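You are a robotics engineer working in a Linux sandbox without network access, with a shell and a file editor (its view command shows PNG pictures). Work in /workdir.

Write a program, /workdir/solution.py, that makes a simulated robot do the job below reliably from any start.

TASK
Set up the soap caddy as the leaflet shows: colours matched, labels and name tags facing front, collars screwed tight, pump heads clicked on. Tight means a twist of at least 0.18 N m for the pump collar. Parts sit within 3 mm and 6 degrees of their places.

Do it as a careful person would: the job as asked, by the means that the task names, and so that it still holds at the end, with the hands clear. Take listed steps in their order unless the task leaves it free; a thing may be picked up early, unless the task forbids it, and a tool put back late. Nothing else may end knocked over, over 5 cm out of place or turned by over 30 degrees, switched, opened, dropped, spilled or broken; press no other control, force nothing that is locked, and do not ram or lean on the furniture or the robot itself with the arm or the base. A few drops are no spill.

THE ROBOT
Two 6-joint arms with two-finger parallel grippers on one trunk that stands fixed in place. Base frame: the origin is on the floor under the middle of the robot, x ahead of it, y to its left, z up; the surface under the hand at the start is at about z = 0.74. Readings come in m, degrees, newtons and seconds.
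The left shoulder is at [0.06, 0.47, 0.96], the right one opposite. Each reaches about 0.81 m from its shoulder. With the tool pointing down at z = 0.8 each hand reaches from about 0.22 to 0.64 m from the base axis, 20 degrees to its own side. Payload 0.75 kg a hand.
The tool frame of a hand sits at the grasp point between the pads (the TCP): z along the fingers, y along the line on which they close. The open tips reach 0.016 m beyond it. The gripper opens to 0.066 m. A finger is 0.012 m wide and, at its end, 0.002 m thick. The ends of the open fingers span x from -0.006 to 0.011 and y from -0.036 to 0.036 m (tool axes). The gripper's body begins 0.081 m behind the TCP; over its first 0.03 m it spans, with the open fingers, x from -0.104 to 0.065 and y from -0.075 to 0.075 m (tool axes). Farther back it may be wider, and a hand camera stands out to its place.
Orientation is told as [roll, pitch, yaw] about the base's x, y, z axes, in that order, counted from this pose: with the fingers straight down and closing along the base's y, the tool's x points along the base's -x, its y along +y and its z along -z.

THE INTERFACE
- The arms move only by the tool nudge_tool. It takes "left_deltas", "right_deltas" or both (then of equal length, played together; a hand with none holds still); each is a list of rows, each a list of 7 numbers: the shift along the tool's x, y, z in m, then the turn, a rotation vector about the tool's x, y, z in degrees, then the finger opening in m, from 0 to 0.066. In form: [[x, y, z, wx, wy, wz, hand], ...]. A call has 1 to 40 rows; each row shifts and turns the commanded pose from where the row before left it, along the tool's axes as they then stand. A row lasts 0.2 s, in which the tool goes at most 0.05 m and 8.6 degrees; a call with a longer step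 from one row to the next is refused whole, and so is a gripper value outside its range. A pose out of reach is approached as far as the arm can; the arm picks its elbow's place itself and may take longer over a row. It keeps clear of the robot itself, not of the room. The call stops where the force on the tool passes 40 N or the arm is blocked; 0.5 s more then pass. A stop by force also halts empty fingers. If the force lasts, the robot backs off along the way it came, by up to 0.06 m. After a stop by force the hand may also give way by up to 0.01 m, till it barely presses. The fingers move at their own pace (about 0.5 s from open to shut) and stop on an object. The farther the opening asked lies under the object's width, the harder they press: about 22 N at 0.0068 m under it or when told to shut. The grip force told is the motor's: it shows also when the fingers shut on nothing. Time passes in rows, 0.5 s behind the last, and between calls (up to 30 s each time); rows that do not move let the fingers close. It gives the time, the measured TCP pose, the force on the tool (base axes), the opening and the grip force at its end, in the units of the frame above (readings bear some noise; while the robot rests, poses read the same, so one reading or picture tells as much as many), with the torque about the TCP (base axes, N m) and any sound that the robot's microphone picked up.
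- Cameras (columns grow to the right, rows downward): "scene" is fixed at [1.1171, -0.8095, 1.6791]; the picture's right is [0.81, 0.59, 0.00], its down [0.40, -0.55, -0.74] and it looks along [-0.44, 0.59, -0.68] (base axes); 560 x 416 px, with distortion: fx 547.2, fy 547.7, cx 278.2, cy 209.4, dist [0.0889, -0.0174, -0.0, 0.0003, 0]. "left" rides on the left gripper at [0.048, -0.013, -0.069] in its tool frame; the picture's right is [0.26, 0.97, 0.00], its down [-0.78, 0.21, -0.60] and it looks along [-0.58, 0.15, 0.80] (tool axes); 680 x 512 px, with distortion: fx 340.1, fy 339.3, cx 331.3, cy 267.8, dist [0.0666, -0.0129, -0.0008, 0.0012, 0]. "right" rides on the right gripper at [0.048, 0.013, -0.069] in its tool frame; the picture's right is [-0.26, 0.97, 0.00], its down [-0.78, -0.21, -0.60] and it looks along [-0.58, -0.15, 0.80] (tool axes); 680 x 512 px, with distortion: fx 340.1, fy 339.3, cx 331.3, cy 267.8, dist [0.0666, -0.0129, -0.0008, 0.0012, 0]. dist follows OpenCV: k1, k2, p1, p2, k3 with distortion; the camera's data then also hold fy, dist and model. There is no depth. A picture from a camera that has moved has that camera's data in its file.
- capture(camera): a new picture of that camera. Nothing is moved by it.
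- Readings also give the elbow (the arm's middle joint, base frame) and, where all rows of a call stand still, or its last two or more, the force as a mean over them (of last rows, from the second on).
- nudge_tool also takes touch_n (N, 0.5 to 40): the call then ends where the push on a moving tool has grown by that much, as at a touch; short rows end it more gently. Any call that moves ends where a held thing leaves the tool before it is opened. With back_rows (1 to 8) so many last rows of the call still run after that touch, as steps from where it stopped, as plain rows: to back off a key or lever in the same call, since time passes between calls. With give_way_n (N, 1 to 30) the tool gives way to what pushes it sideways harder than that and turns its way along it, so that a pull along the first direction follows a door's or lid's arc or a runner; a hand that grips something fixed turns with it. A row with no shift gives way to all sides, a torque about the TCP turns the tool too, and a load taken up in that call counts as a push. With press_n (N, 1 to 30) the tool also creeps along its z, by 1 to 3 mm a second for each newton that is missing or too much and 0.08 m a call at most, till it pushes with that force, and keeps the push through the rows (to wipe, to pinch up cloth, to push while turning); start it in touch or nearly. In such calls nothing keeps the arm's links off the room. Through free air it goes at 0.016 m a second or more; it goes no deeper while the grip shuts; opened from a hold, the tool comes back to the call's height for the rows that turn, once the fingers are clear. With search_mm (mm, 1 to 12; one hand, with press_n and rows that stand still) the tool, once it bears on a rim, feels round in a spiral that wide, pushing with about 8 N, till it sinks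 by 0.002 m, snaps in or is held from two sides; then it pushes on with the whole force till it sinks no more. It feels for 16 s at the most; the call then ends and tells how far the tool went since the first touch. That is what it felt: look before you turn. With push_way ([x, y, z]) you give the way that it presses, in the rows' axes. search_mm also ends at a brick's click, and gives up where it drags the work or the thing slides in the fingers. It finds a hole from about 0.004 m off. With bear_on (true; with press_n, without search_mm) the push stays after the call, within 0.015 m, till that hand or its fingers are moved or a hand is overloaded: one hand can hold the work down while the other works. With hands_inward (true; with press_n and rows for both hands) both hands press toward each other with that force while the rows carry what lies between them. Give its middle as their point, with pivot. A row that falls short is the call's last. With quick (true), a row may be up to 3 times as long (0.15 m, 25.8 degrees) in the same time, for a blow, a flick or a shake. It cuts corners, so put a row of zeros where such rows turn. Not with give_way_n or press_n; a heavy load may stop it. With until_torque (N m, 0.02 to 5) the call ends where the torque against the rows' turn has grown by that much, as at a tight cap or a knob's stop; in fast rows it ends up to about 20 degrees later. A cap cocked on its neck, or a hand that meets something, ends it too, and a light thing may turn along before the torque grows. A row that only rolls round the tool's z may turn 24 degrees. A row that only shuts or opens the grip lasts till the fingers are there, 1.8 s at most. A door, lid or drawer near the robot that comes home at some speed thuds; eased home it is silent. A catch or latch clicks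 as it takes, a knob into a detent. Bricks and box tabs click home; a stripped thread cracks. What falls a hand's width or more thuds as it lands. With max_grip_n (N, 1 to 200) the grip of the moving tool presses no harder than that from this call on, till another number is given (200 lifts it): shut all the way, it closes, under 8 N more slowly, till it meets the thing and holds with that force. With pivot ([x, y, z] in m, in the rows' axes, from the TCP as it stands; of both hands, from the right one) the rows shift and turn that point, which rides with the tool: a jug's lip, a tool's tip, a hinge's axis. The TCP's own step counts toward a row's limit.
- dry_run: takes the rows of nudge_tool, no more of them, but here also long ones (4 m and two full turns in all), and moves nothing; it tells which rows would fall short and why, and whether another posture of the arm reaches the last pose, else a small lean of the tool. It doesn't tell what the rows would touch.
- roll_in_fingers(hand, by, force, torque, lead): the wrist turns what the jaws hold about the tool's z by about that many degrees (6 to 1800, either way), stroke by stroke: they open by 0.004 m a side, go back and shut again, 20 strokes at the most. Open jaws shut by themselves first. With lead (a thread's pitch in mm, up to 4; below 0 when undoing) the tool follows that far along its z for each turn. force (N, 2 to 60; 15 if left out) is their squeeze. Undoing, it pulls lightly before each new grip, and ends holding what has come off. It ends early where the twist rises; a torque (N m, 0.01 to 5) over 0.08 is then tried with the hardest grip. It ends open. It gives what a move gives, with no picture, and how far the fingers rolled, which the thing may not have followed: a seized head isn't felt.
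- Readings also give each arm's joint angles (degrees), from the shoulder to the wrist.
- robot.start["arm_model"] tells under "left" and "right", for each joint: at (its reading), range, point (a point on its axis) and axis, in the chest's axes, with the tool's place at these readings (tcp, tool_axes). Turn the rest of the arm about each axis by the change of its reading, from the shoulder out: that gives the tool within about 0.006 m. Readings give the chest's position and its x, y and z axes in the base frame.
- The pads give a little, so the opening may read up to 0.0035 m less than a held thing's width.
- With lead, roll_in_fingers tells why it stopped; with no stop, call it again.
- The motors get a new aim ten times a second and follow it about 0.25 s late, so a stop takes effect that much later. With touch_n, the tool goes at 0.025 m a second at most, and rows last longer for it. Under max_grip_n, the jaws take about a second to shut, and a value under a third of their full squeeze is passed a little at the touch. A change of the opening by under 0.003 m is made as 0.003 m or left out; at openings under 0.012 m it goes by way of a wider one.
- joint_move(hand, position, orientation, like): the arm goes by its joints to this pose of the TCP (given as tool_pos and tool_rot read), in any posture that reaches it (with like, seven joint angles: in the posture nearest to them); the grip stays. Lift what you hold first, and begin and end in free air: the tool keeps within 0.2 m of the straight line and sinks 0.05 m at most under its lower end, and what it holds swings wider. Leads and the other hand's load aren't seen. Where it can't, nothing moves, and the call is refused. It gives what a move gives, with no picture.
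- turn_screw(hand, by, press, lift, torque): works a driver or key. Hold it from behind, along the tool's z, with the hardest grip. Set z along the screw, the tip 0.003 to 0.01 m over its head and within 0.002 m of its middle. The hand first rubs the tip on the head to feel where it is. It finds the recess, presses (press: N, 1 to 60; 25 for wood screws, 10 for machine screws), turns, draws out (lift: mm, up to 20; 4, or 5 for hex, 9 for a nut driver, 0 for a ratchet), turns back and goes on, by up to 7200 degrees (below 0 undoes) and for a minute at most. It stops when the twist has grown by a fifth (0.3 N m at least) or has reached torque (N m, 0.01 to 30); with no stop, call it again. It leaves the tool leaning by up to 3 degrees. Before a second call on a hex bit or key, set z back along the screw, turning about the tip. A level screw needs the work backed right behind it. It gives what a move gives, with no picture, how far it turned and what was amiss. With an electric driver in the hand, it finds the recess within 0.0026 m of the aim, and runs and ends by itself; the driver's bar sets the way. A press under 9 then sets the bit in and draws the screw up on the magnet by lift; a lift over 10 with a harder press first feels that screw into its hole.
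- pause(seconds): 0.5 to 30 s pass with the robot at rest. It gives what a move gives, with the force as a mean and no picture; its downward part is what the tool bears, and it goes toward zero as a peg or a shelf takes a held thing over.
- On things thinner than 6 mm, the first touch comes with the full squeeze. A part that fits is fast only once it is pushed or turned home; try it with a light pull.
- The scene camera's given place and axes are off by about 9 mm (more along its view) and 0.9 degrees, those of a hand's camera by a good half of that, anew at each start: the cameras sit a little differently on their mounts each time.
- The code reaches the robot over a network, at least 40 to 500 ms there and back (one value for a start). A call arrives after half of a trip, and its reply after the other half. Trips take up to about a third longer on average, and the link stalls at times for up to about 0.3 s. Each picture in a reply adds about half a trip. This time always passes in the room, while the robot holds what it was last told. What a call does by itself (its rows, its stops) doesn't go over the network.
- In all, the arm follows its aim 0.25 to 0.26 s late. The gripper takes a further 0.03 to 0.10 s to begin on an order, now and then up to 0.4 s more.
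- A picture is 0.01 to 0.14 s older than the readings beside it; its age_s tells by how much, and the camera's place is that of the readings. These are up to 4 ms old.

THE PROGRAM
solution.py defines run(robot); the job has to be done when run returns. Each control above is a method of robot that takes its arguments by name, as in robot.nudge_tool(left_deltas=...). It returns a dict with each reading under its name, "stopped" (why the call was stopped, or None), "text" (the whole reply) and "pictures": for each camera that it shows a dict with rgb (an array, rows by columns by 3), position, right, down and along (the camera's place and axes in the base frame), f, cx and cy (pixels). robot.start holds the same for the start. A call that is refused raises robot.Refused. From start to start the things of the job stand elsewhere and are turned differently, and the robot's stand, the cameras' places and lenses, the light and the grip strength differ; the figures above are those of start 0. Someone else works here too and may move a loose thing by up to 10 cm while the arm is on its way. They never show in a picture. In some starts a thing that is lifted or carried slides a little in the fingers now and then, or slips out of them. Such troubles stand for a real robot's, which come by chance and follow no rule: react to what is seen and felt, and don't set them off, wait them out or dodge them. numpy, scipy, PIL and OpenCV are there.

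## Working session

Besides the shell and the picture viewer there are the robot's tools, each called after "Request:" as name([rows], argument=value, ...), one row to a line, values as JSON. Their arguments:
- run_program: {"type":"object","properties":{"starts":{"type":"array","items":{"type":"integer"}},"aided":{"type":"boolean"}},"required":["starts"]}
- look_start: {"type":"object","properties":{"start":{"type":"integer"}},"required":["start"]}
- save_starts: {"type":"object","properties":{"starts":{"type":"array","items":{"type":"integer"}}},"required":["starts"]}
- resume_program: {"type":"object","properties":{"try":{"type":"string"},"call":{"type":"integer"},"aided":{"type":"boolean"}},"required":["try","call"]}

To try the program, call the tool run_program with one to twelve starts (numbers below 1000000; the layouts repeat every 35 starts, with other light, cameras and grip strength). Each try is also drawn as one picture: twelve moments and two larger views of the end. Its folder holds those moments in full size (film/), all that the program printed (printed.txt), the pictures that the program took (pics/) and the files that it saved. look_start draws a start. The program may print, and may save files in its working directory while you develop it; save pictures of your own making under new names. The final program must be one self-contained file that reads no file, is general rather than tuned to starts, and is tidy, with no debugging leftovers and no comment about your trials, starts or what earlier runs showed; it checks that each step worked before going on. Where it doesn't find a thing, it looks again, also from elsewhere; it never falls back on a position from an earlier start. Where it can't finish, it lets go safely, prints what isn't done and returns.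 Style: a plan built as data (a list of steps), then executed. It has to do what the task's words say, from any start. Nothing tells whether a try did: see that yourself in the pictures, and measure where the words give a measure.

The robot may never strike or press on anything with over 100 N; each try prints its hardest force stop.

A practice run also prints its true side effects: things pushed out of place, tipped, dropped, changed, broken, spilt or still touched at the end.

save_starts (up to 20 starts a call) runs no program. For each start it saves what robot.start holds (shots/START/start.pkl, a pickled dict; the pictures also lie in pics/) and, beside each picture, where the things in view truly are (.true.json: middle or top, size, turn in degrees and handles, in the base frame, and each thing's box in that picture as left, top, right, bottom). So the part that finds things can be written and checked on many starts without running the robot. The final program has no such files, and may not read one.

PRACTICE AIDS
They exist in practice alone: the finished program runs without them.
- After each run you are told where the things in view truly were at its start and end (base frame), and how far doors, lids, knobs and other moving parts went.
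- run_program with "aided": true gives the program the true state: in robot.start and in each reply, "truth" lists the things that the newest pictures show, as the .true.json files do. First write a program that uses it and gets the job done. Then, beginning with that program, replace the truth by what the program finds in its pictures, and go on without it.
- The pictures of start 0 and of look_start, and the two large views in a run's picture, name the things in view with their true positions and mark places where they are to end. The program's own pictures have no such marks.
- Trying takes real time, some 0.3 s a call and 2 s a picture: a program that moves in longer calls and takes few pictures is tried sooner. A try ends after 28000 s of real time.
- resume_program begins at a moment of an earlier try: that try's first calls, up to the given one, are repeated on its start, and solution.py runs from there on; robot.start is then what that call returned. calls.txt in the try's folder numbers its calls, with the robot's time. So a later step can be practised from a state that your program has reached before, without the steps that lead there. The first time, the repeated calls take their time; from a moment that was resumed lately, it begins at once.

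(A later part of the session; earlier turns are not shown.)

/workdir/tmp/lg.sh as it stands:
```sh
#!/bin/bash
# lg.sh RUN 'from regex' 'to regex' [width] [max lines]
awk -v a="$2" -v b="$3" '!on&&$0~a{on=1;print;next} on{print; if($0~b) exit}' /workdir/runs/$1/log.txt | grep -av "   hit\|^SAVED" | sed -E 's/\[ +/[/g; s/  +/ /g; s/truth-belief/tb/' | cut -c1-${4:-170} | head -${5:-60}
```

```bash
cd /workdir; cat dev/h_cell.py dev/i_find.py
```

```text
# ---------------------------------------------------------------------- the table and what is on it

PARKED = joints_for(pose((330, 0, 110), TOOL_DOWN))[0]


class Thing(Body):
    """A part of the kit. It is lost while its place is not known, and missed by pictures that should show it."""

    def __init__(self, belief, kind, local, doubt, colour=None):
        super().__init__(belief, None, local, doubt, SHAPES[kind], TONES.get(colour or kind))
        self.kind, self.colour, self.missed, self.failed_holds = kind, colour, 0, []
        self.lost = self.is_fast = self.is_faint = False
        self.last_site = self.next_site = None

    def __str__(self):
        return f"{self.colour} {self.kind}" if self.colour else self.kind


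def flat(shift, turn):
    """The doubt of something that stands on a level surface."""
    return spread((shift, shift, 0.05), (0.05, 0.05, turn))


def ground(x, y):
    """The height of the surface at a spot."""
    return TRAY_FLOOR * (np.abs(TRAYS - (x, y)) < TRAY_HALF).all(1).any()


def spots(xs, ys):
    return [upright(x, y, ground(x, y)) for x in xs for y in ys]


class Cell:
    """The robot, the kit, and looking at the kit."""

    def __init__(self, robot, kit):
        """kit: the pose of the world's frame in the robot's base frame, roughly."""
        self.robot, self.belief = robot, Belief()
        self.stand = Body(self.belief, None, inverse(kit), spread(0, 0))
        self.stand.loosen(spread((14, 14, 3), (0.2, 0.2, 0.9)), kit[:3, 3])
        self.arms = {side: Arm(robot, self.belief, self.stand, side) for side in SIGN}
        for side, arm in self.arms.items():
            arm.other = self.arms["left" if side == "right" else "right"]
        self.things = [Thing(self.belief, kind, frame, spread(*doubt)) for kind, frame, doubt in FIXTURES]
        for kind, colour in LOOSE_PARTS:
            self.things.append(Thing(self.belief, kind, np.eye(4), spread(0, 0), colour))
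            self.things[-1].lost = True
        self.caddy, = self.all("caddy")

    def all(self, kind, colour=None):
        return [thing for thing in self.things if thing.kind == kind and colour in (None, thing.colour)]

    def holder_of(self, thing):
        return next((arm for arm in self.arms.values() if arm.held is thing), None)

    def shot(self, arm):
        view = View(self.robot.capture(camera=arm.side)["pictures"][arm.side])
        return Shot(view, arm.camera, [(arm.tool, 1.0), (arm.other.tool, 2.0), (arm.other.palm, 4.0)], self.things)

    def fit(self, shot, things):
        """Fit things to a picture, first those whose places are well known, then the others one by one.
        Returns how well each that should show there matches; a bottle is also borne out by what sits on it."""
        doubts = {thing: thing.doubt_against(thing.parent) for thing in things
                  if thing.kind != "holder" and not thing.lost and shot.may_show(thing) and len(shot.outline(thing)) >= 12}
        known = [thing for thing in doubts if doubts[thing] < 1.3]
        matches = self.fit_together(shot, known, 0.6 if known and known[0].doubt_against(shot.camera) > 6 else 0.45)
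        for thing in sorted(doubts, key=doubts.get):
            if thing not in matches and (doubts[thing] < 3 or shot.share_shown(thing) > 0.55):
                matches.update(self.fit_together(shot, [thing], 0.45 if doubts[thing] < 3 else 0.65))
        for thing, match in list(matches.items()):
            if thing.parent in matches and thing.parent is not self.caddy:
                matches[thing.parent] = max(matches[thing.parent], match)
        for thing, match in matches.items():
            if match > 0.5:
                thing.missed = 0
            elif match < 0.3 and (thing.kind, thing.colour) in LOOSE_PARTS and shot.share_shown(thing) > 0.6:
                thing.missed += 1
        return matches

    def fit_together(self, shot, things, least):
        kept, matches = self.belief.keep(), {}
        while things:
            matches.update(settle(self.belief, shot, things))
            worst = min(matches[thing] for thing in things)
            if worst > least:
                break
            self.belief.restore(kept)
            things = [thing for thing in things if matches[thing] > min(least, worst + 0.15)]
        return matches

    def look(self, arm, things=None):
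        self.last_shot = self.shot(arm)
        return self.fit(self.last_shot, self.things if things is None else things)

    def room(self, arm=None, without=(), later=()):
        """What is in an arm's way: the things, and the other arm where it is and will later be."""
        things = [thing for thing in self.things if thing not in without
                  and not any(thing.rides_on(each.tool) for each in self.arms.values())]
        if arm is None:
            return Room(things)
        balls = arm.other.balls(np.array([arm.other.joints, *later])).reshape(-1, 4)
        tips = np.r_[carry(arm.other.frame, FINGERTIP), 25]
        return Room(things, np.vstack([balls[balls[:, 3] > 7], tips]) + [0, 0, 0, 8])

    def travel(self, arm, joints, later=()):
        """Take an arm to joint angles by a clear route. The other arm makes way if it stands in that
        route, or where the arm will be later."""
        room = self.room(arm)
        is_free = Room([], room.balls).gaps(arm.balls(np.array([joints, *later]))).min() > 10
        path = route(arm, room, joints) if is_free or arm.other.held else None
        if path is None and not arm.other.held:
            self.park(arm.other)
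            path = route(arm, self.room(arm), joints)
        if path is None:
            raise Trouble(f"no clear route for the {arm.side} arm")
        arm.fly(path)

    def park(self, arm):
        path = route(arm, self.room(arm), PARKED)
        if path is None:
            raise Trouble(f"the {arm.side} arm cannot get out of the way")
        arm.fly(path)

    def viewpoint(self, arm, point, distance, rise, across=(), later=(), spare=15.0):
        """Joint angles from which an arm's camera sees a point, as near as may be to a distance and an
        angle of rise, and square to the lines in across; None if there are none. spare: how near the
        point the line of sight may pass through things."""
        grid = np.array(list(itertools.product(distance * np.array([0.8, 1, 1.25, 1.6]), range(10, 90, 11),
                                               range(0, 360, 20), range(0, 360, 45))))
        far, up, around, roll = grid.T
        axes = Rotation.from_euler("ZYZ", np.c_[around, -90 - up, roll], degrees=True).as_matrix() @ about("x", -8)
        back = np.c_[np.cos(np.radians(around)), np.sin(np.radians(around)), np.tan(np.radians(up))]
        cameras = np.tile(np.eye(4), (len(grid), 1, 1))
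        cameras[:, :3, :3], cameras[:, :3, 3] = axes, point + far[:, None] * unit(back)
        joints, costs = arm.solve(cameras @ inverse(arm.camera.local))
        costs += 6 * np.log(far / distance) ** 2 + ((up - rise) / 20) ** 2 + 0.15 * ((joints - arm.joints) ** 2).sum(1)
        costs += 5 * sum((unit(back) @ unit(line)) ** 2 for line in across)
        order = np.argsort(costs)[:np.isfinite(costs).sum()]
        room, screens = self.room(arm, later=later), self.room(arm, [thing for thing in self.things if thing.lost], later)
        for batch in np.array_split(order, len(order) // 60 + 1) if len(order) else ():
            sight = point + np.linspace(spare, far[batch] - 20, 20).T[..., None] * unit(back[batch])[:, None]
            clear = (room.gaps(arm.balls(joints[batch]), 100.0) > arm.berth + 1) & \
                (screens.gaps(np.concatenate([sight, np.zeros(sight.shape[:2] + (1,))], -1)) > 0)
            if clear.any():
                return joints[batch[clear.argmax()]]
        return None


# ---------------------------------------------------------------------- finding things

TABLE_HEIGHT, DOUBTFUL = 740.0, 2
SCANNED_YAWS = {"caddy": range(-60, 61, 6), "bottle": range(-45, 45, 15), "tag": range(-90, 90, 15),
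                "clip": range(0, 360, 15), "head": range(0, 360, 15), "collar": [0], "pump": []}
LOOKOUTS = [(50, -290), (50, 290), (30, 0)] + [(x, y) for x in (180, -40) for y in (-400, -140, 140, 400)]
Print = namedtuple("Print", "x half_width heights plain_heights contrast faces")
PRINTED = {"bottle": Print(25.0, 12, (49, 88), (40, 96), 0.22, 4), "tag": Print(2.0, 15, (26, 28), (21, 33), 0.12, 2)}


class NotFound(Exception):
    """Something was searched for in vain."""


def square(half, pitch):
    """Points on a level grid about the origin."""
    line = np.arange(pitch / 2 - half, half, pitch)
    return np.stack(np.meshgrid(line, line, [0.0]), -1).reshape(-1, 3)


def scan(shot, body, centre, offsets, yaws, blur=2.0):
    """Try an upright body at offsets from a centre. Returns the best share of its outline on edges, and the pose."""
    best = (0.0, None)
    for yaw in yaws:
        outline = shot.whole_outline(body, upright(*centre, yaw), max(body.shape.radius / 8, 4))
        if len(outline) > 5:
            pixels = shot.view.project(outline.seen + (offsets @ shot.camera.frame[:3, :3])[:, None])
            scores = outline.scores(pixels, blur) / len(outline)
            if scores.max() > best[0]:
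                best = (scores.max(), upright(*(centre + offsets[scores.argmax()]), yaw))
    return best


def find_kit(picture):
    """The pose of the kit in the robot's base frame, from its two trays in the scene's picture; or None."""
    belief, view = Belief(), View(picture)
    shot = Shot(view, Body(belief, None, view.stated, spread(6, 0.6)))
    shape = Shape([[carry(frame, ring) for ring in SHAPES["tray"].solids[0]] for kind, frame, _ in FIXTURES[:2]])
    trays = Body(belief, None, np.eye(4), flat(40, 3), shape, TONES["tray"])
    trays.local = scan(shot, trays, np.array([520, 0, TABLE_HEIGHT]), square(260, 6.5), range(-15, 16, 3))[1]
    adjust(belief, shot, [trays], (4, 3, 2, 1.4, 1))
    return trays.frame if shot.outline(trays).match() > 0.4 else None


def print_contrast(shot, thing, frame):
    """How much brighter the front face is where its print belongs than where it is plain; 0 if not in view."""
    x, half, *strips, _, _ = PRINTED[thing.kind]
    frame = inverse(shot.camera.frame) @ frame
    points = carry(frame, [[(x, y, z) for y in np.linspace(-half, half, 15) for z in heights] for heights in strips])
    pixels = shot.view.project(points)
    clear = (shot.view.shows(pixels) & unscreened(points.reshape(-1, 3), shot.screens(thing)).reshape(2, -1)).all(0)
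    if clear.mean() < 0.5 or unit(points[0, 0]) @ frame[:3, 0] > -0.2:
        return 0.0
    return np.subtract(*sample(shot.view.tones, pixels)[:, clear, 0].mean(1))


class Finder(Cell):
    """Finding where things stand."""

    @property
    def missing(self):
        return [thing for thing in self.things if thing.lost and thing.kind != "holder"]

    def nearest_arm(self, point):
        """The arm to look at a point with: a free one if there is one."""
        return min(self.arms.values(), key=lambda arm: size(arm.shoulder.frame[:3, 3] - point) + 1e3 * bool(arm.held))

    def locate(self, thing, across=()):
        """Look at a thing from one side after another, ever less sure of its place; then search for it.
        The first look is square to the lines in across."""
        middle = carry(thing.frame, thing.shape.middle)
        arm = self.nearest_arm(middle)
        for attempt, arm in enumerate((arm, arm, arm.other)):
            joints = self.viewpoint(arm, middle, 130 + thing.shape.radius, 60, across, spare=thing.shape.radius)
            if joints is not None and not arm.held:
                arm.opening = OPEN
                self.travel(arm, joints)
                if self.look(arm).get(thing, 0) > (0.45 if thing.parent else 0.6):
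                    return
                across = [middle - arm.camera.frame[:3, 3]]
                thing.loosen(flat(3 * (attempt + 1), 4 * (attempt + 1)))
        thing.lost, thing.missed = True, 0
        self.find_lost(middle[:2])

    def review(self):
        """Make sure of the things that pictures have cast doubt on. One that has not moved just shows faintly."""
        for thing in self.things:
            if thing.missed >= DOUBTFUL and not thing.lost and not self.holder_of(thing):
                print('   review', thing)
                before = thing.frame
                self.locate(thing)
                thing.is_faint = size(step_between(before, thing.frame)[:3]) < 2
        self.find_lost()

    def find_lost(self, near=None):
        """Search the table, from a spot on if one is given, till nothing is missing."""
        for spot in LOOKOUTS if near is None else [near] + sorted(LOOKOUTS, key=lambda spot: size(spot - near)):
            if self.missing:
                self.survey(spot)
        if self.missing:
            raise NotFound("not found: " + ", ".join(map(str, self.missing)))

    def survey(self, spot):
        """Look at a spot of the table from several sides, and seek the lost things in these pictures."""
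        point, shots = np.r_[spot, 15.0], []
        arm = self.nearest_arm(point)
        try:
            for distance, rise, across in ((330, 70, []), (260, 55, [(0, 1, 0)]), (260, 60, [(1, 0, 0)])):
                joints = self.viewpoint(arm, point, distance, rise, across, spare=140)
                if joints is not None:
                    arm.opening = 0.0 if arm.held else OPEN
                    self.travel(arm, joints)
                    self.look(arm)
                    shots.append(self.last_shot.frozen())
            absent = set()
            for thing in self.missing:
                if str(thing) not in absent and not self.seek(thing, point, shots):
                    absent.add(str(thing))
            dbg_survey(self, shots)
        finally:
            if shots:
                self.belief.drop_from(shots[0].camera)

    def seek(self, thing, point, shots):
        """Scan pictures for a thing about a point, and test the likeliest poses in all of them."""
        room = self.room(without=self.missing + self.all("holder"))
        kept, best = self.belief.keep(), (0.6, None)
        for shot in shots:
            hits = []
            for centre in point + square(180, 90):
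                centre[2], offsets = ground(*centre[:2]), square(45, 3)
                offsets = offsets[room.gaps(np.c_[centre + offsets + 19 * UP, np.full(len(offsets), 8)][:, None]) > 0]
                if len(offsets) and (centre - shot.camera.frame[:3, 3]) @ shot.camera.frame[:3, 2] > 120:
                    hits.append(scan(shot, thing, centre, offsets, SCANNED_YAWS[thing.kind]))
            for score, frame in sorted(hits, key=lambda hit: -hit[0])[:4]:
                if score > 0.2:
                    match = self.test(thing, frame, shots)
                    print('      hit', thing, round(score, 2), round(match, 2), thing.frame[:3, 3], round(yaw_of(thing.frame)))
                    if match > best[0]:
                        best = (match, self.belief.keep())
                    self.belief.restore(kept)
            if best[0] > 0.75:
                break
        if best[1]:
            self.belief.restore(best[1])
            thing.loosen(flat(1.5, 2))
            if thing.kind in PRINTED:
                self.face_front(thing, shots)
        return not thing.lost

    def test(self, thing, frame, shots):
        """Put a thing at a pose, fit it to the pictures that show it, and tell how well they bear it out."""
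        frame[2, 3] = ground(*frame[:2, 3])
        thing.put(None, frame, flat(3, 6))
        thing.lost = False
        shots = [shot for shot in shots if shot.may_show(thing) and shot.share_shown(thing) > 0.5]
        for shot in shots:
            self.fit_together(shot, [thing], 0.0)
        outlines = [shot.outline(thing) for shot in shots]
        return sum(outline.match() * len(outline) for outline in outlines) / (sum(map(len, outlines)) + 8)

    def face_front(self, thing, shots):
        """Of a thing's like faces, make that one its front which has the print."""
        mark = PRINTED[thing.kind]
        frames = [thing.local @ upright(0, 0, 0, 360 * k / mark.faces) for k in range(mark.faces)]
        contrasts = [max(print_contrast(shot, thing, frame) for shot in shots) for frame in frames]
        print('      print', thing, np.array(contrasts))
        if max(contrasts) > contrasts[0] + mark.contrast:
            thing.local = frames[np.argmax(contrasts)]
```

```bash
cd /workdir/tmp; ./lg.sh 062_start183 'STEP 26' 'STEP 28' 230 50; echo; ./lg.sh 062_start206 'STEP 29' 'STEP 30' 230 50
```

```text
STEP 26 see that the orange lock clip sits right call 1141 t 2337.0 cpu 373
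 look 353 locate tool [-0.22 -0.25 -1.59 0.1 0.02 -0.15] l caddy:0.92 0.4s
 check orange clip [-0.29 -0.18 -0.05 0.03 0.05 -4.33] tb [0.48 0.67 -0.4 ] TRUE c(-1,1,1d) c(0,-1,-3d) c(1,-1,-3d) h(-0,1,0d)
== regrip orange clip [-0.3 -0.16 -0.04 -0. 0.05 -4.33]
 look 354 sighted tool [0.33 0.14 0.02 0.06 -0.1 0. ] l caddy:0.97 0.4s
 look 355 sighted tool [-0.21 -0.02 -0.32 -0.01 0.06 0.03] l caddy:0.88 0.7s
 look 356 grasp tool [0.06 -0.02 0.04 -0.04 -0.01 0.05] l caddy:0.88 0.9s
 look 358 held2 [np.float64(0.88), np.float64(0.86), np.float64(-0.23), np.float64(0.83)] [-0.02 -0.14 -0.48 0.19 0.13 0.19]
 ease [0.64 0.28] [-0.2 -0.59 0.29 -0.11 -0.1 -0.29] [0.64 0.28 -0. ] FINE B(-49.0,0.1) c(0.3,-1.2,126 y0)
 relaxed t=2371.6 F=[0.4 0.1 0. ] M=[0. 0.08 0.02] w=20.9/33.1 FINE B(-49.0,0.1) c(0.3,-1.2,126 y0)
 look 359 sighted tool [-0.07 -0.08 -0.03 -0. 0.02 -0.03] l caddy:0.94 0.4s
 seated [0.08 -0.54 -0. 0. 0. -0.68] tb [0.18 0.77 -0.46] 1166 TRUE c(-1,1,1d) c(0,-1,0d) c(1,-1,-3d) h(-0,1,0d)
TROUBLE see that the orange lock clip sits right : the orange clip does not sit as it should 1167
 look 360 locate tool [-0.32 -0.16 -0.25 0. 0.08 -0.06] l caddy:0.91 0.4s
 check orange clip [0.11 -0.62 -0. 0.01 0. -0.62] tb [-0.01 0.81 -0.41] TRUE c(-1,1,1d) c(0,-1,0d) c(1,-1,-3d) h(-0,1,0d)
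STEP 27 click a head onto the orange bottle call 1173 t 2383.5 cpu 379
== head left lean 24 az 140 down w23.6 cost 0.38 [-48.86 -1.38 145.47] passes 0
 look 361 sighted tool [0.14 -0.01 -0.05 -0.09 0.01 0.12] l 0.1s
 look 362 sighted tool [-0.04 0.13 0.03 -0.03 0.06 0.05] l 0.1s
 look 363 grasp tool [0.18 -0.19 -0.19 -0.16 0.01 0.18] l 0.1s
 look 364 held [np.float64(0.82), np.float64(0.79), np.float64(0.75), np.float64(0.81)] [-0.18 -0.06 -0.29 -0.04 0.13 0.26]
 look 366 held2 [np.float64(0.71), np.float64(0.7), np.float64(0.4), np.float64(0.69)] [0.04 -0.12 -0.95 -0.51 -0.52 -0.29]
 look 367 line_up tool [-0.04 0.16 -0.45 0.06 0.01 0.03] l caddy:0.81 head:0.92 0.7s
 own [-1.15 -0.23 19.78 0.15 0.57 0.05] [0.09 -0.13 -0.93 -0.51 -0.16 -0.23] tb [0.59 1.4 -0.73]
 look 368 line_up tool [-0.03 -0. 0.11 0.02 -0.01 0.02] r caddy:0.82 head:0.61 0.4s
 obs [-0.9 -0.35 19.95 0.02 -0.38 0.14] [-0.26 -0.1 -0.98 -0.88 -1.01 -0.17] tb [0.5 1.49 -1.13]
 reach [1.17 0.54 18.01 -0.12 -0.08 0.2 ]
 down [0.5 -0.31 10.94 -0.06 -0.12 0.19]
 press 3 [0.05 -0.31 5.68 -0.06 -0.21 0.26] t=2428.5 F=[2.7 -3.1 9.3] M=[0.05 0.12 0.02] w=23.0/32.9 
 press 6 [0.05 -0.28 4.29 -0.08 -0.24 0.2 ] t=2429.5 F=[2.7 -2.8 10.8] M=[0. -0.04 0.01] w=23.0/33.0 FINE B(-49.0,0.1) h(0.7,-0.5,142 y0 t1)
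 ! 2430.9 ['heard: snap']
 press 9 [-0.79 0.56 0.22 0.25 -0.05 0.16] t=2430.9 F=[4.3 -4.7 14.5] M=[0.01 0.07 0.03] w=23.0/32.6 FINE B(-49.0,0.1) h(-0.3,0.5,138 y0 t1)
 look 370 held2 [np.float64(0.79), np.float64(0.74), np.float64(0.64), np.float64(0.76)] [0.01 -0.12 -1. -0.86 -0.22 -0.24]
 ease [0.71 -0.01] [-0.46 0.1 0.05 0.63 0.41 0.34] [0.71 -0.01 -0. ] FINE B(-49.0,0.1) h(-0.3,-0.5,137 y0 t1)
 home [-0.65 0.23 0.06 0.56 0.36 0.12] t=2432.4 F=[5.3 -4.3 1.2] M=[0.11 0.01 -0.02] w=23.0/32.7 tb [-0.02 0.95 -0.07]
 relaxed t=2436.8 F=[3.1 -3.4 0.4] M=[0.1 -0.05 0.02] w=23.0/32.7 FINE B(-49.0,0.1) h(-0.3,-0.5,137 y0 t1)
 look 371 sighted tool [0.21 -0.17 0.2 -0.06 -0.07 -0. ] l caddy:0.84 orange clip:0.00 0.7s
 seated [-0.18 -0.06 -0.26 0.11 -0.02 0.78] tb [-0.11 1.04 0.16] 1209 TRUE c(-1,1,1d) c(1,-1,-3d) h(-0,1,0d) h(-0,-0,0d)
STEP 28 see that the purple lock clip sits right call 1210 t 2440.5 cpu 385

STEP 29 click a head onto the purple bottle call 1178 t 2316.3 cpu 383
== head left lean 12 az 150 down w23.6 cost 0.16 [-53.9 75.02 145.59] passes 0
 look 366 sighted tool [-0.63 0.7 -0.41 0.09 0.19 0.09] l head:0.00 0.1s
TROUBLE click a head onto the purple bottle : the head is not where it was 1181
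 review head
 look 367 locate tool [-0.65 0.63 -0.19 0. 0.2 0.19] l head:0.00 0.1s
 look 368 locate tool [-0.6 -0.09 -0.4 -0.1 0.15 0.15] l head:0.00 0.1s
 look 369 survey tool [-0.44 0.07 -0.79 -0.08 0.16 0.19] l tray:0.97 rack:0.99 0.1s
 look 370 survey tool [-0.29 -0.14 -0.23 -0.11 0.11 0.06] l tray:1.00 0.1s
 look 371 survey tool [-0.84 1.04 0.52 -0.35 0.16 0.01] l tray:0.94 caddy:0.61 0.1s
== head left lean 18 az 149 down w23.6 cost 0.19 [-53.91 74.89 145.66] passes 0
 look 375 sighted tool [-0.1 -0.36 -0.03 -0.18 0.05 0.13] l 0.1s
 look 376 sighted tool [-0.3 -0.17 -0. -0.06 0.09 0.03] l 0.1s
 look 377 grasp tool [-0.08 -0.12 -0.09 -0.05 0.03 0.04] l 0.1s
 look 378 held [np.float64(0.91), np.float64(0.85), np.float64(0.83), np.float64(0.89)] [0.02 -0.06 -0.2 -0.13 0.08 -0.07]
 look 380 held2 [np.float64(0.71), np.float64(0.81), np.float64(0.78), np.float64(0.71)] [1.03 -0.08 1.11 0.54 3.54 0.13]
 look 381 line_up tool [0.17 -0.14 0.23 -0.03 -0.07 0.05] l caddy:0.83 head:0.84 0.3s
 own [0.63 1.31 20.07 0.42 -0.72 0.71] [0.91 -0.01 1.18 -0.25 2.76 0.09] tb [-1.4 -73.39 -20.31]
 look 382 line_up tool [-0.35 -0.34 -0.55 -0.1 0.1 0.05] r caddy:0.84 head:0.69 0.3s
 obs [1.07 1.25 21.07 0.26 -3.08 0.86] [0.13 0.05 0.42 -0.73 0.46 0.07] tb [-1.43 -73.41 -21.85]
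 reach [-0.31 0.74 16.2 0.15 0.1 -0.16]
 down [0.91 -0.28 12.12 0.04 -0.29 -0.09]
 press 3 [-0.84 0.14 7.16 0.18 -0.1 -0.17] t=2392.8 F=[3.4 -1.6 5.8] M=[0. 0.11 0.03] w=24.0/22.8 
 press 6 [-0.28 -0.23 5.5 0.08 -0.39 0.11] t=2393.8 F=[0.8 -0.6 11.9] M=[0. 0.03 0.04] w=24.0/22.8 FINE B(-56.1,74.7)
 press 9 [-0.32 -0.12 4.31 0.06 -0.34 -0.07] t=2395.1 F=[0.5 -2.9 16.5] M=[0.08 0.11 0.02] w=24.0/23.1 FINE B(-56.0,75.7)
 press 12 [-0.66 0.25 0.64 0.22 -0.15 -0.02] t=2396.3 F=[2.9 -2.5 18. ] M=[0.06 0.12 0.06] w=24.0/23.0 FINE B(-56.0,75.7)
 press 15 [-0.69 0.26 0.35 0.11 -0.06 0.09] t=2397.6 F=[4.1 -3.5 23.7] M=[0.07 0.11 0.02] w=24.0/22.7 FINE B(-56.0,75.7)
 press 18 [-1.43 0.79 -0.19 0.37 0.21 0.19] t=2399.0 F=[-2. 2. 23.2] M=[-0.07 -0.14 0.01] w=24.3/23.0 FINE B(-56.0,75.7)
 press 21 [-1.61 0.99 -1.47 0.52 0.43 0.24] t=2400.3 F=[0.4 0. 26.3] M=[0.08 0.11 0.02] w=24.0/22.7 FINE B(-56.0,75.7)
 look 384 held2 [np.float64(0.82), np.float64(0.82), np.float64(0.78), np.float64(0.85)] [-0.47 -0.03 -0.29 -0.33 -0.5 0.02]
 ease [0.86 -0.61] [-0.43 -0.71 -0.2 0.06 -0.2 0.08] [0.86 -0.61 -0. ] FINE B(-56.0,75.7)
 look 386 held2 [np.float64(0.83), np.float64(0.81), np.float64(0.75), np.float64(0.8)] [-0.47 0. -0.29 -0.6 -0.58 0.02]
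 ease [-0.15 -0.41] [-0.88 -0.44 0.48 0.31 -0.71 0.17] [-0.15 -0.41 -0. ] FINE B(-56.1,74.7)
 home [-0.73 0.06 0.49 0.1 -0.58 0.23] t=2407.2 F=[1.4 -1.3 -0.5] M=[0.02 0.09 0.05] w=24.0/23.1 tb [-0.24 -72.09 -0.69]
 relaxed t=2410.6 F=[-0.6 -1.4 -0.8] M=[-0.02 0.06 0.01] w=24.0/22.7 FINE B(-56.1,74.7)
 look 387 sighted tool [0.16 -0.15 -0.1 -0.05 -0.05 0.09] l caddy:0.80 purple clip:0.00 0.6s
 seated [-0.25 -0.36 -0.41 0.08 0.11 -0.35] tb [-0.9 -71.3 0.39] 1244 TRUE c(0,1,1d) c(1,-1,2d) h(1,-0,-1d) h(-0,-1,0d)
== regrip head [-0.25 -0.36 -0.41 0.08 0.11 -0.35]
 look 388 sighted tool [0.89 -0.39 0.01 -0.08 -0.23 -0.2 ] l caddy:0.89 purple tag:0.14 purple clip:0.07 0.9s
 look 389 sighted tool [0.57 -0.46 -0.23 -0.16 -0.12 0. ] l caddy:0.88 purple tag:0.15 purple clip:0.10 0.7s
 look 390 grasp tool [0.5 -0.62 0.15 -0.17 -0.13 0.01] l caddy:0.90 purple tag:0.18 purple clip:0.15 0.6s
 press 3 [-0.79 -0.51 -0.44 -0.32 0.05 -0.14] t=2436.1 F=[1.3 -1.9 7.1] M=[0.08 0.01 0.02] w=24.0/23.2 
 press 6 [-1.26 0.07 -0.53 -0.08 0.25 -0.1 ] t=2437.0 F=[-0.8 0.2 9.5] M=[-0.11 -0.04 -0.02] w=24.0/22.7 FINE B(-56.1,74.7)
 press 9 [-1.05 -0.03 -0.62 -0.04 0.37 -0.21] t=2438.3 F=[-2.4 2.4 14.2] M=[-0.07 -0.1 0.05] w=24.0/23.3 FINE B(-56.1,74.7)
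 press 12 [-0.93 0.05 -0.88 0.09 0.57 -0.31] t=2439.6 F=[-0.9 1.3 17.1] M=[-0.09 -0.08 0. ] w=24.0/22.7 FINE B(-56.1,74.7)
 press 15 [-0.88 0.16 -0.88 0.13 0.64 -0.43] t=2440.8 F=[-0.3 -0.9 21.7] M=[-0.05 -0.03 0.04] w=24.0/22.4 FINE B(-56.1,74.7)
 press 18 [-0.98 0.25 -1.03 0.08 0.95 -0.32] t=2442.1 F=[-5.7 4.6 22.8] M=[-0.1 -0.22 -0.02] w=24.0/22.9 FINE B(-56.1,74.7)
 press 21 [-0.77 0.32 -1.23 0.1 0.96 -0.31] t=2443.3 F=[-5.5 5.5 27.1] M=[-0.11 -0.11 0.05] w=24.0/23.6 FINE B(-56.1,74.7)
 look 392 held2 [np.float64(0.28), np.float64(0.28), np.float64(0.51), np.float64(0.22)] [4.96 -0.62 -16.85 1.41 3.6 4.95]
 ease [2.28 -0.99] [-0.22 0.35 -0.26 2.95 -0.68 -4.97] [2.28 -0.99 -0. ] FINE B(-57.0,75.8 t1) h(-0.3,-0.5,138 y-5)
```

```bash
cd /workdir/tmp; ./lg.sh 062_start209 'left lean 6 az 270' 'STEP 33' 230 70
```

```text
== purple clip left lean 6 az 270 up w21.8 cost 1.73 [-54.77 75.1 132.58] passes 0
 look 270 sighted tool [-0.14 -0.16 -0.08 0.01 0.05 -0.19] l 0.1s
 look 271 sighted tool [-0.51 0.07 -0.17 0.04 0.15 -0.07] l 0.1s
 look 272 grasp tool [-0.21 0.21 0.23 0.06 0.06 -0.01] l 0.1s
 look 273 held [np.float64(0.08), np.float64(0.8), np.float64(0.77), np.float64(0.2)] [9.7 0.36 -6.05 1.96 -2.98 5.03]
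 look 275 held2 [np.float64(0.83), np.float64(0.78), np.float64(0.75), np.float64(0.2)] [10.02 0.34 -6.01 2.31 -1.84 4.65]
 look 276 line_up tool [0.14 -0.11 0.08 -0.03 -0.04 -0.05] l caddy:0.82 purple clip:0.76 0.4s
 own [26.4 -0.79 0.54 2.63 2.46 -4.49] [9.99 0.29 -6.23 2.59 -2.59 4.74] tb [1.55 -0.62 -0.91]
 look 277 line_up tool [-0.11 -0.06 -0.03 -0.04 0.01 0.01] r caddy:0.83 purple clip:1.00 0.3s
 obs [26.55 -0.8 0.38 2.51 2.35 -4.47] [10.12 0.3 -6.04 2.47 -2.49 4.7 ] tb [1.41 -0.6 0.29]
 mouth [16.43 4.54 2.16 2.98 2.42 -4.07]
 midway [12.47 4.92 2.72 2.91 2.45 -3.82]
 slid [12.47 4.92 2.72 2.91 2.45 -3.82] t=1850.0 F=[11.3 -5.5 -0.3] M=[0.11 0.07 -0.01] w=21.1/27.4
 look 279 held2 [np.float64(0.66), np.float64(0.73), np.float64(0.72), np.float64(0.18)] [9.32 0.07 -5.53 4.12 -4.06 5.65]
 ease [-1.76 0.56] [11.59 4.48 3.74 4.32 2.73 -4.57] [-1.76 0.56 -0. ] FINE B(-60.0,76.0 t7) c(19.3,3.2,124 y-3 t4)
 look 281 held2 [np.float64(0.83), np.float64(0.76), np.float64(0.72), np.float64(0.22)] [9.35 0.05 -5.45 4.26 -3.87 5.63]
 ease [-1.26 0.54] [10.99 4.96 3.7 4.42 2.46 -4.55] [-1.26 0.54 -0. ] FINE B(-61.0,77.0 t7) c(18.3,2.2,124 y-3 t4)
 look 283 held2 [np.float64(0.76), np.float64(0.69), np.float64(0.65), np.float64(0.24)] [9.22 0.01 -5.29 4.43 -4.36 5.84]
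 ease [-2.18 1.54] [9.59 6.04 4.58 4.16 2.03 -4.76] [-2.18 1.54 -0. ] FINE B(-61.0,77.0 t7) c(18.3,2.2,124 y-4 t4)
 look 285 held2 [np.float64(0.8), np.float64(0.71), np.float64(0.7), np.float64(0.23)] [9.19 -0.03 -5.34 4.52 -4.52 5.9 ]
 ease [-2.49 1.56] [9.21 6.05 4.93 4.28 1.83 -4.92] [-2.49 1.56 -0. ] FINE B(-61.0,77.0 t7) c(18.3,2.2,124 y-4 t3)
 home [11.68 4.86 4.79 4.75 2.9 -4.95] t=1863.4 F=[4.8 -2. -0.2] M=[0.01 0.03 0.04] w=20.8/27.3 tb [0.95 -0.94 -1.12]
 look 287 held2 [np.float64(0.77), np.float64(0.76), np.float64(0.73), np.float64(0.18)] [9.8 0.01 -6.05 3.99 -2.82 5.1 ]
 look 288 line_up tool [0.13 -0.08 0.15 -0.03 -0.03 -0.02] l pump:0.24 caddy:0.82 purple bottle:0.41 purple clip:0.69 collar:0.17 0.7s
 own [25.48 -1. 6.89 4.13 2.65 -4.74] [9.83 0.06 -6.07 3.7 -3.1 4.92] tb [1.35 -1.05 -0.26]
 look 289 line_up tool [-0.27 -0.07 0.02 -0.03 0.06 0.05] r pump:0.18 caddy:0.86 purple bottle:0.29 collar:0.29 purple clip:1.00 0.7s
 obs [25.6 -1. 6.99 4. 2.56 -4.72] [9.95 0.06 -6.15 3.57 -3.01 4.88] tb [1.26 -1.04 -0.36]
 mouth [15.73 -1.18 7.1 3.67 2.29 -4.61]
 midway [7.27 -0.29 7.28 3.59 2.39 -4.53]
 slid [2.51 0.25 7.39 3.78 2.35 -4.41] t=1884.5 F=[8.1 -4.7 16.2] M=[0.05 -0.1 0.01] w=21.1/27.1
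 look 291 held2 [np.float64(0.84), np.float64(0.79), np.float64(0.75), np.float64(0.14)] [9.79 0.05 -6.05 3.46 -3.32 4.72]
 ease [5.32 -0.08] [7.84 -0.46 7.39 3.89 5.31 -4.37] [5.32 -0.08 -0. ] FINE B(-57.0,75.0 t3) c(5.3,-0.8,130 y-4 t4)
 look 293 held2 [np.float64(0.85), np.float64(0.81), np.float64(0.77), np.float64(0.14)] [9.91 0.1 -5.94 3.31 -2.48 4.49]
 ease [2.63 0.12] [8.42 -0.59 6.65 3.69 3.85 -3.73] [2.63 0.12 -0. ] FINE B(-56.0,75.0 t1) c(7.3,-0.8,130 y-4 t4)
 look 295 held2 [np.float64(0.83), np.float64(0.8), np.float64(0.76), np.float64(0.1)] [9.9 0.14 -5.78 3.23 -2.17 4.3 ]
 ease [4.28 -0.2 ] [8.55 -0.59 6.56 3.7 4.92 -3.54] [4.28 -0.2 -0. ] FINE B(-56.0,75.0 t2) c(6.3,-0.8,130 y-4 t4)
 look 297 held2 [np.float64(0.84), np.float64(0.8), np.float64(0.76), np.float64(0.14)] [9.79 0.11 -5.87 3.24 -2.88 4.36]
 ease [3.43 0.07] [8.39 -0.59 6.52 4.06 5.71 -3.55] [3.43 0.07 -0. ] FINE B(-56.0,75.0 t2) c(7.3,-0.8,130 y-4 t5)
 home [5.34 -0. 6.7 3.83 4.16 -3.3 ] t=1896.9 F=[-4. 2.9 3.9] M=[-0.14 -0.13 -0.01] w=21.1/26.4 tb [1.46 -0.87 0.14]
 look 299 held2 [np.float64(0.82), np.float64(0.8), np.float64(0.76), np.float64(0.15)] [9.84 0.14 -5.94 3.15 -2.7 4.19]
 look 300 line_up tool [0.05 0.02 0.2 -0. -0.02 -0. ] l pump:0.24 caddy:0.82 purple bottle:0.35 purple clip:0.65 collar:0.35 0.5s
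 own [23.88 -1. 7.22 3.5 2.56 -3.87] [9.86 0.15 -6.04 3.1 -3.12 4.11] tb [0.77 -1.35 -0.55]
 look 301 line_up tool [-0.14 0.04 0.15 0.01 0.05 -0.02] r caddy:0.84 purple bottle:0.32 collar:0.32 purple clip:1.00 0.5s
 obs [23.68 -0.99 7.3 3.41 2.33 -3.8 ] [9.67 0.14 -6.14 3.02 -2.89 4.03] tb [0.98 -1.37 -0.65]
 mouth [18.31 2.59 7.21 3.27 2.33 -3.16]
 midway [10.01 3.72 7.82 2.67 2.19 -2.85]
 slid [10.01 3.72 7.82 2.67 2.19 -2.85] t=1921.8 F=[2.5 0.8 7.9] M=[-0.19 -0.16 0.06] w=21.1/27.0
 look 303 held2 [np.float64(0.82), np.float64(0.78), np.float64(0.74), np.float64(0.11)] [9.82 0.26 -6.02 2.49 -2.76 3.87]
 ease [6.07 0.8 ] [15.29 3.63 7.1 2.16 5.2 -2.85] [6.07 0.8 -0. ] FINE B(-57.0,75.0 t3) c(11.3,3.2,132 y-4 t3)
 look 305 held2 [np.float64(0.83), np.float64(0.79), np.float64(0.72), np.float64(0.07)] [9.77 0.23 -5.96 2.57 -2.8 3.86]
 ease [1.93 0.43] [14.51 3.67 6.49 2.27 4.28 -3.16] [1.93 0.43 -0. ] FINE B(-55.0,75.0 t1) c(13.3,3.2,130 y-4 t4)
 look 307 held2 [np.float64(0.82), np.float64(0.79), np.float64(0.75), np.float64(0.08)] [9.81 0.2 -5.92 2.69 -2.59 3.82]
 ease [0.9 0.32] [14.48 3.67 6.28 2.38 3.8 -3.37] [0.9 0.32 -0. ] FINE B(-55.0,75.0) c(14.3,3.2,130 y-4 t4)
 home [13.82 3.75 6.35 2.29 3.39 -3.52] t=1929.7 F=[0.4 1.2 7.2] M=[-0.14 -0.08 -0.05] w=21.1/27.0 tb [0.83 -1.11 -0.58]
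 look 309 held2 [np.float64(0.81), np.float64(0.78), np.float64(0.71), np.float64(0.18)] [9.83 0.18 -6.02 2.66 -2.78 3.81]
 look 310 line_up tool [-0.1 -0.1 0.17 -0.04 0.02 0.04] l pump:0.26 caddy:0.83 purple bottle:0.44 purple clip:0.64 collar:0.44 1.1s
 own [20.71 -3.54 7.36 3.09 2.61 -4.03] [9.86 0.15 -6.1 2.73 -2.67 3.78] tb [0.81 -1.3 0.34]
 look 311 line_up tool [0.05 0.22 0.21 0.06 -0.01 -0.02] r caddy:0.84 purple bottle:0.31 collar:0.31 purple clip:1.00 0.6s
 obs [20.37 -3.54 7.21 3.04 2.66 -4.01] [9.5 0.15 -5.99 2.68 -2.72 3.77] tb [1.14 -1.3 0.49]
 mouth [14.16 -1.42 6.35 2.65 2.2 -3.48]
 midway [9.07 -0.86 7.82 2.54 1.66 -3.49]
 slid [1.17 0.87 6.79 2.95 2.6 -3.17] t=1949.8 F=[6.6 -5. 9.2] M=[0.03 0.04 0.03] w=21.1/26.9
 look 313 held2 [np.float64(0.81), np.float64(0.77), np.float64(0.73), np.float64(0.11)] [9.73 0.15 -5.77 3.11 -3.1 3.69]
 ease [4.43 -0.04] [5.68 -0.03 6.75 3.55 5.08 -3.56] [-0.75 -0.14 -5.45] FINE B(-56.0,74.0 t2) c(3.3,0.2,130 y-4 t4)
 look 315 held2 [np.float64(0.81), np.float64(0.8), np.float64(0.76), np.float64(0.06)] [9.76 0.12 -5.64 3.37 -2.65 3.67]
 ease [3.18 -0.36] [5.66 -0.01 6.58 3.48 3.75 -3.36] [-1.97 -0.46 -5.22] FINE B(-56.0,74.0 t1) c(4.3,0.2,130 y-4 t3)
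 look 317 held2 [np.float64(0.83), np.float64(0.77), np.float64(0.73), np.float64(0.11)] [9.71 0.11 -5.65 3.49 -2.91 3.69]
 ease [5.67 -0.47] [5.76 0.09 6.93 3.2 4.63 -3.66] [0.42 -0.57 -5.69] FINE B(-57.0,75.0 t3) c(3.3,-0.8,132 y-4 t3)
 look 319 held2 [np.float64(0.82), np.float64(0.79), np.float64(0.76), np.float64(0.08)] [9.7 0.07 -5.67 3.6 -3. 3.75]
 ease [4.11 -0.33] [5.55 0.11 6.9 2.96 3.75 -3.67] [-0.94 -0.42 -5.59] FINE B(-56.0,74.0 t2) c(3.3,0.2,132 y-4 t2)
```

```bash
cd /workdir/tmp; cat m.py z.py; cat ../dev/x_dbg.py; python3 m.py 062_start183 360 365 367 368 369 371
```

```text
import sys,cv2,numpy as np
r=sys.argv[1]; ims=[cv2.imread(f'/workdir/runs/{r}/o{int(k):03d}.jpg') for k in sys.argv[2:]]
n=2 if len(ims)<=4 else 3
while len(ims)%n: ims.append(0*ims[0])
im=np.vstack([np.hstack(ims[i:i+n]) for i in range(0,len(ims),n)]); s=min(1,1500/im.shape[1]); cv2.imwrite('/workdir/tmp/a.png',cv2.resize(im,None,fx=s,fy=s,interpolation=cv2.INTER_AREA))
import sys,cv2,numpy as np
# z.py RUN k,x,y,half ...
r=sys.argv[1]; out=[]
for a in sys.argv[2:]:
    k,x,y,h=map(int,a.split(',')); im=cv2.imread(f'/workdir/runs/{r}/o{k:03d}.jpg'); im=cv2.copyMakeBorder(im,h,h,h,h,0)
    im=cv2.resize(im[y:y+2*h,x:x+2*h],(500,500),interpolation=cv2.INTER_CUBIC); out.append((255*(im/255.)**.7).astype('uint8'))
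while len(out)>3 and len(out)%3: out.append(0*out[0])
cv2.imwrite('/workdir/tmp/a.png',np.vstack([np.hstack(out[i:i+3]) for i in range(0,len(out),3)]))


import pickle, time, os, sys, traceback
np.set_printoptions(precision=2,suppress=True,linewidth=220)
D=np.degrees
import builtins
def print(*a,**k):
    with open('log.txt','a') as f: builtins.print(*a,file=f,**k)
def say(*a): print('FAILED',*a); builtins.print(*a)
def mm(x): return np.r_[x[:3],D(x[3:])]
NPIC=[0]; LOOKS=[]
def overlay(shot,things,name,k=1):
    im=shot.view.rgb.copy()
    for t in things:
        if getattr(t,'lost',False) or not shot.may_show(t): continue
        for p in shot.outline(t,spacing=5.).pixels: cv2.circle(im,tuple((p*8).astype(int)),5,(255,0,0) if getattr(t,'colour',0)!='orange' else (0,0,255),-1,cv2.LINE_AA,3)
    NPIC[0]+=1; cv2.putText(im,f'{NPIC[0]} {name}',(5,20),0,.6,(255,255,0),2)
    cv2.imwrite(f'o{NPIC[0]:03d}.jpg',im[...,::-1],[1,92])
_note=Arm.note; LOG=[]
_aim_at=Arm.aim_at
def aim_at(self,aim): self._abs=aim.copy(); _aim_at(self,aim)
Arm.aim_at=aim_at
def save_log(): pickle.dump(LOG,open('log.pkl','wb'))
def note(self,reply):
    _note(self,reply); LOG.append((self.side,self.joints,np.array(reply[self.side+'_ft_force']),np.array(reply[self.side+'_moment']),getattr(self,'_abs',None),self.ways.copy(),str(self.held),reply['time'])); self._abs=None
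    extra=[l for l in reply['text'].split('\n') if not l.startswith(('left_','right_','time','chest','right joints','left joints','stops so far'))]
    if extra: print('      !',reply['time'],extra)
Arm.note=note
def state(a): s=a.side; r=a.reply; return f"t={r['time']} F={np.array(r[s+'_ft_force'])} M={np.array(r[s+'_moment'])} w={a.width:.1f}/{r[s+'_finger_force']}"
def kit_of(truth):
    b=np.mean([t['centre'] for t in truth if t['name']=='square pump bottle'],0)*1000; p=np.mean([t['centre'] for t in truth if t['name']=='dip tube pump'],0)*1000
    d=p-b; yaw=np.arctan2(d[1],d[0])-np.arctan2(580,-22); R=spin([0,0,yaw]); o=b+R@[40,290,0]; o[2]=740
    return pose(o,R)
def dbg_survey(cell,shots):
    for sh in shots: overlay(sh,cell.things,'survey')
_look=Cell.look
def look(cell,arm,name=None,things=None):
    name=name or sys._getframe(1).f_code.co_name
    t=time.process_time(); before=arm.frame; m=_look(cell,arm,things)
    print('   look',NPIC[0]+1,name,'tool',mm(step_between(before,arm.frame)),arm.side[0],' '.join(f'{k}:{v:.2f}' for k,v in m.items() if v<.5 or k in(arm.held,arm.other.held) or k.kind=='caddy' or (name=='survey' and k.kind in('tray','rack','leaflet'))),f'{time.process_time()-t:.1f}s')
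    overlay(cell.last_shot,cell.things,name); back=inverse(arm.camera.frame)
    LOOKS.append(dict(n=NPIC[0],call=cell.robot.r_calls(),side=arm.side,width=arm.width,tool=back@arm.frame,cam=arm.camera.frame,things=[(t.kind,t.colour,back@t.frame,m.get(t),t is arm.held) for t in cell.things])); pickle.dump(LOOKS[-1],open('looks.pkl','ab')); return m
Cell.look=lambda cell,arm,things=None: look(cell,arm,sys._getframe(1).f_code.co_name,things)
def save_state(cell,name):
    r=cell.robot; cell.robot=None; cell.last_shot=None
    for a in cell.arms.values(): a.robot=None; a.reply={k:v for k,v in a.reply.items() if k!='pictures'}
    import copy
    pickle.dump(dump(cell),open(name+'.pkl','wb')); cell.robot=r
    for a in cell.arms.values(): a.robot=r
    print('SAVED',name,'call',r.calls)
def dump(cell):
    import io
    class P(pickle.Pickler):
        def persistent_id(self,o):
            if isinstance(o,type) and globals().get(o.__name__) is o and o.__module__==Cell.__module__: return ('class',o.__name__)
            if isinstance(o,Shape):
                for k,v in SHAPES.items():
                    if v is o: return ('shape',k)
    f=io.BytesIO(); P(f).dump(cell); return f.getvalue()
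def load_state(path,robot):
    import io
    class U(pickle.Unpickler):
        def persistent_load(self,p): return globals()[p[1]] if p[0]=='class' else SHAPES[p[1]]
    cell=U(io.BytesIO(pickle.load(open(path,'rb')))).load(); cell.robot=robot
    for a in cell.arms.values(): a.robot=robot; a.other=cell.arms['left' if a.side=='right' else 'right']
    return cell
class Counted:
    def __init__(s,r): s.r=r; s.calls=0; s.start=r.start; s.Refused=r.Refused
    def r_calls(s): return s.calls
    def __getattr__(s,n):
        f=getattr(s.r,n)
        def g(**k):
            r=f(**k); s.calls+=1
            if r.get('truth') and 'pictures' in r and r['pictures']: s.truth=r['truth']
            return r
        return g
def sweep(cell,arm,T): cell.travel(arm,arm.solve(T)[0])
def rel(a,b,T=np.eye(4)): return mm(step_between(T,inverse(b.frame)@a.frame))
def see(cell,a,P,d,rise,az=None,name='see',**k):
    q=cell.viewpoint(a,np.array(P,float),d,rise,[] if az is None else [about('z',az)[:,1]],**k); cell.travel(a,q); return look(cell,a,name)
def calib(cell):
    for a,g in((cell.arms['right'],-1),(cell.arms['left'],1)):
        a.relax()
        see(cell,a,(50,g*290,10),330,70,spare=140); see(cell,a,(60,g*260,10),260,55,90,spare=140); see(cell,a,(30,g*40,30),260,55); see(cell,a,(20,g*290,30),260,60,0,spare=140)

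def desc(leg,t):
    z=-(t.frame@leg.hold.tool)[:3,2]; return f"{leg.arm.side} lean {D(np.arccos(min(z[2],1))):.0f} az {D(np.arctan2(z[1],z[0]))%360:.0f} {'up' if leg.hold.tool[2,0]>0 else 'down'} w{leg.hold.width} cost {leg.cost:.2f}"
def inhand(a): return rel(a.held,a.tool,inverse(a.hold.tool))
NAME=dict(tag='name tag',bottle='square pump bottle',pump='dip tube pump',collar='pump collar',head='press-on pump head',clip='lock clip')
MID=dict(tag=(0,0,18),bottle=(0,0,59.5),pump=(0,0,71.5),collar=(0,0,8),head=(13.3,0,10.5),clip=(6.7,0,6))
def err(cell,t):
    c=[(carry(inverse(cell.K),1000*np.array(u['centre']))-carry(t.frame,MID[t.kind]),u) for u in getattr(cell.robot,'truth',[]) if u['name']==NAME[t.kind]]
    if not c: return 'no truth'
    e,u=min(c,key=lambda x:size(x[0])); return f"truth-belief {e}"
def dbg_shot(cell,arm,shot,name,*a):
    overlay(shot,cell.things,name); print('   look',NPIC[0],name,*a)
def dbg_held(cell,arm,shots,*a):
    for sh in shots: overlay(sh,cell.things,'held')
    print('   look',NPIC[0],'held'+'2'*(len(shots)-1),*a)
def put_in(cell,t,c):
    leg=cell.fetch(t,cell.places(t.kind,c)); cell.deposit(leg.arm,leg.site)
def tr(cell,*ts):
    out=[]
    for t in ts:
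        c=[carry(inverse(cell.K),1000*np.array(u['centre'])) for u in cell.robot.truth if u['name']==NAME[t.kind]]
        out.append(f"{t.kind} {min(c,key=lambda x:size(x-carry(t.frame,MID[t.kind]))).round(1) if c else None}")
    return ' '.join(out)
def yaws(cell,arm,force=False):
    if not YAWS or not cell.robot.start.get('truth') or not any(t.parent for t in cell.all('clip')): return ''
    old=cell.robot.truth; cell.robot.capture(camera='scene'); out=[]; T=cell.robot.truth; cell.robot.truth=old
    P=[(carry(inverse(cell.K),1000*np.array(u['centre'])),u) for u in T]; B=[(p,u) for p,u in P if u['name']==NAME['bottle']]
    for p,u in sorted(P,key=lambda x:(x[1]['name'],x[0][1])):
        if u['name'] in (NAME['clip'],NAME['head']) and p[2]>70 and B:
            q,v=min(B,key=lambda b:abs(b[0][1]-p[1])); k='clip' if 'clip' in u['name'] else 'head'; a=u['yaw']-90-yaw_of(cell.K)
            d=p-about('z',a)@MID[k]-q; out.append(f"{k[0]}({d[0]:.0f},{d[1]:.0f},{u['yaw']-v['yaw']:.0f}d)")
    return 'TRUE '+' '.join(out)
YAWS=True
Thing.failed_holds=[]

def fine(cell,b):
    if not YAWS or not cell.robot.start.get('truth'): return ''
    old=cell.robot.truth; cell.robot.capture(camera='scene'); T=cell.robot.truth; cell.robot.truth=old
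    P=[(carry(inverse(cell.K),1000*np.array(u['centre'])),u) for u in T]; B=[(p,u) for p,u in P if u['name']==NAME['bottle']]
    if not B: return ''
    q,v=min(B,key=lambda x:size((x[0]-b.frame[:3,3])[:2])); out=[f"FINE B({q[0]:.1f},{q[1]:.1f} t{v['tilt']})"]
    for k in ('clip','head'):
        for p,u in P:
            if u['name']==NAME[k] and size((p-q)[:2])<35:
                d=p-about('z',u['yaw']-90-yaw_of(cell.K))@MID[k]-q+(0,0,59.5); out.append(f"{k[0]}({d[0]:.1f},{d[1]:.1f},{d[2]:.0f} y{u['yaw']-v['yaw']:.0f} t{u['tilt']})")
    return ' '.join(out).replace(' t0','')
```

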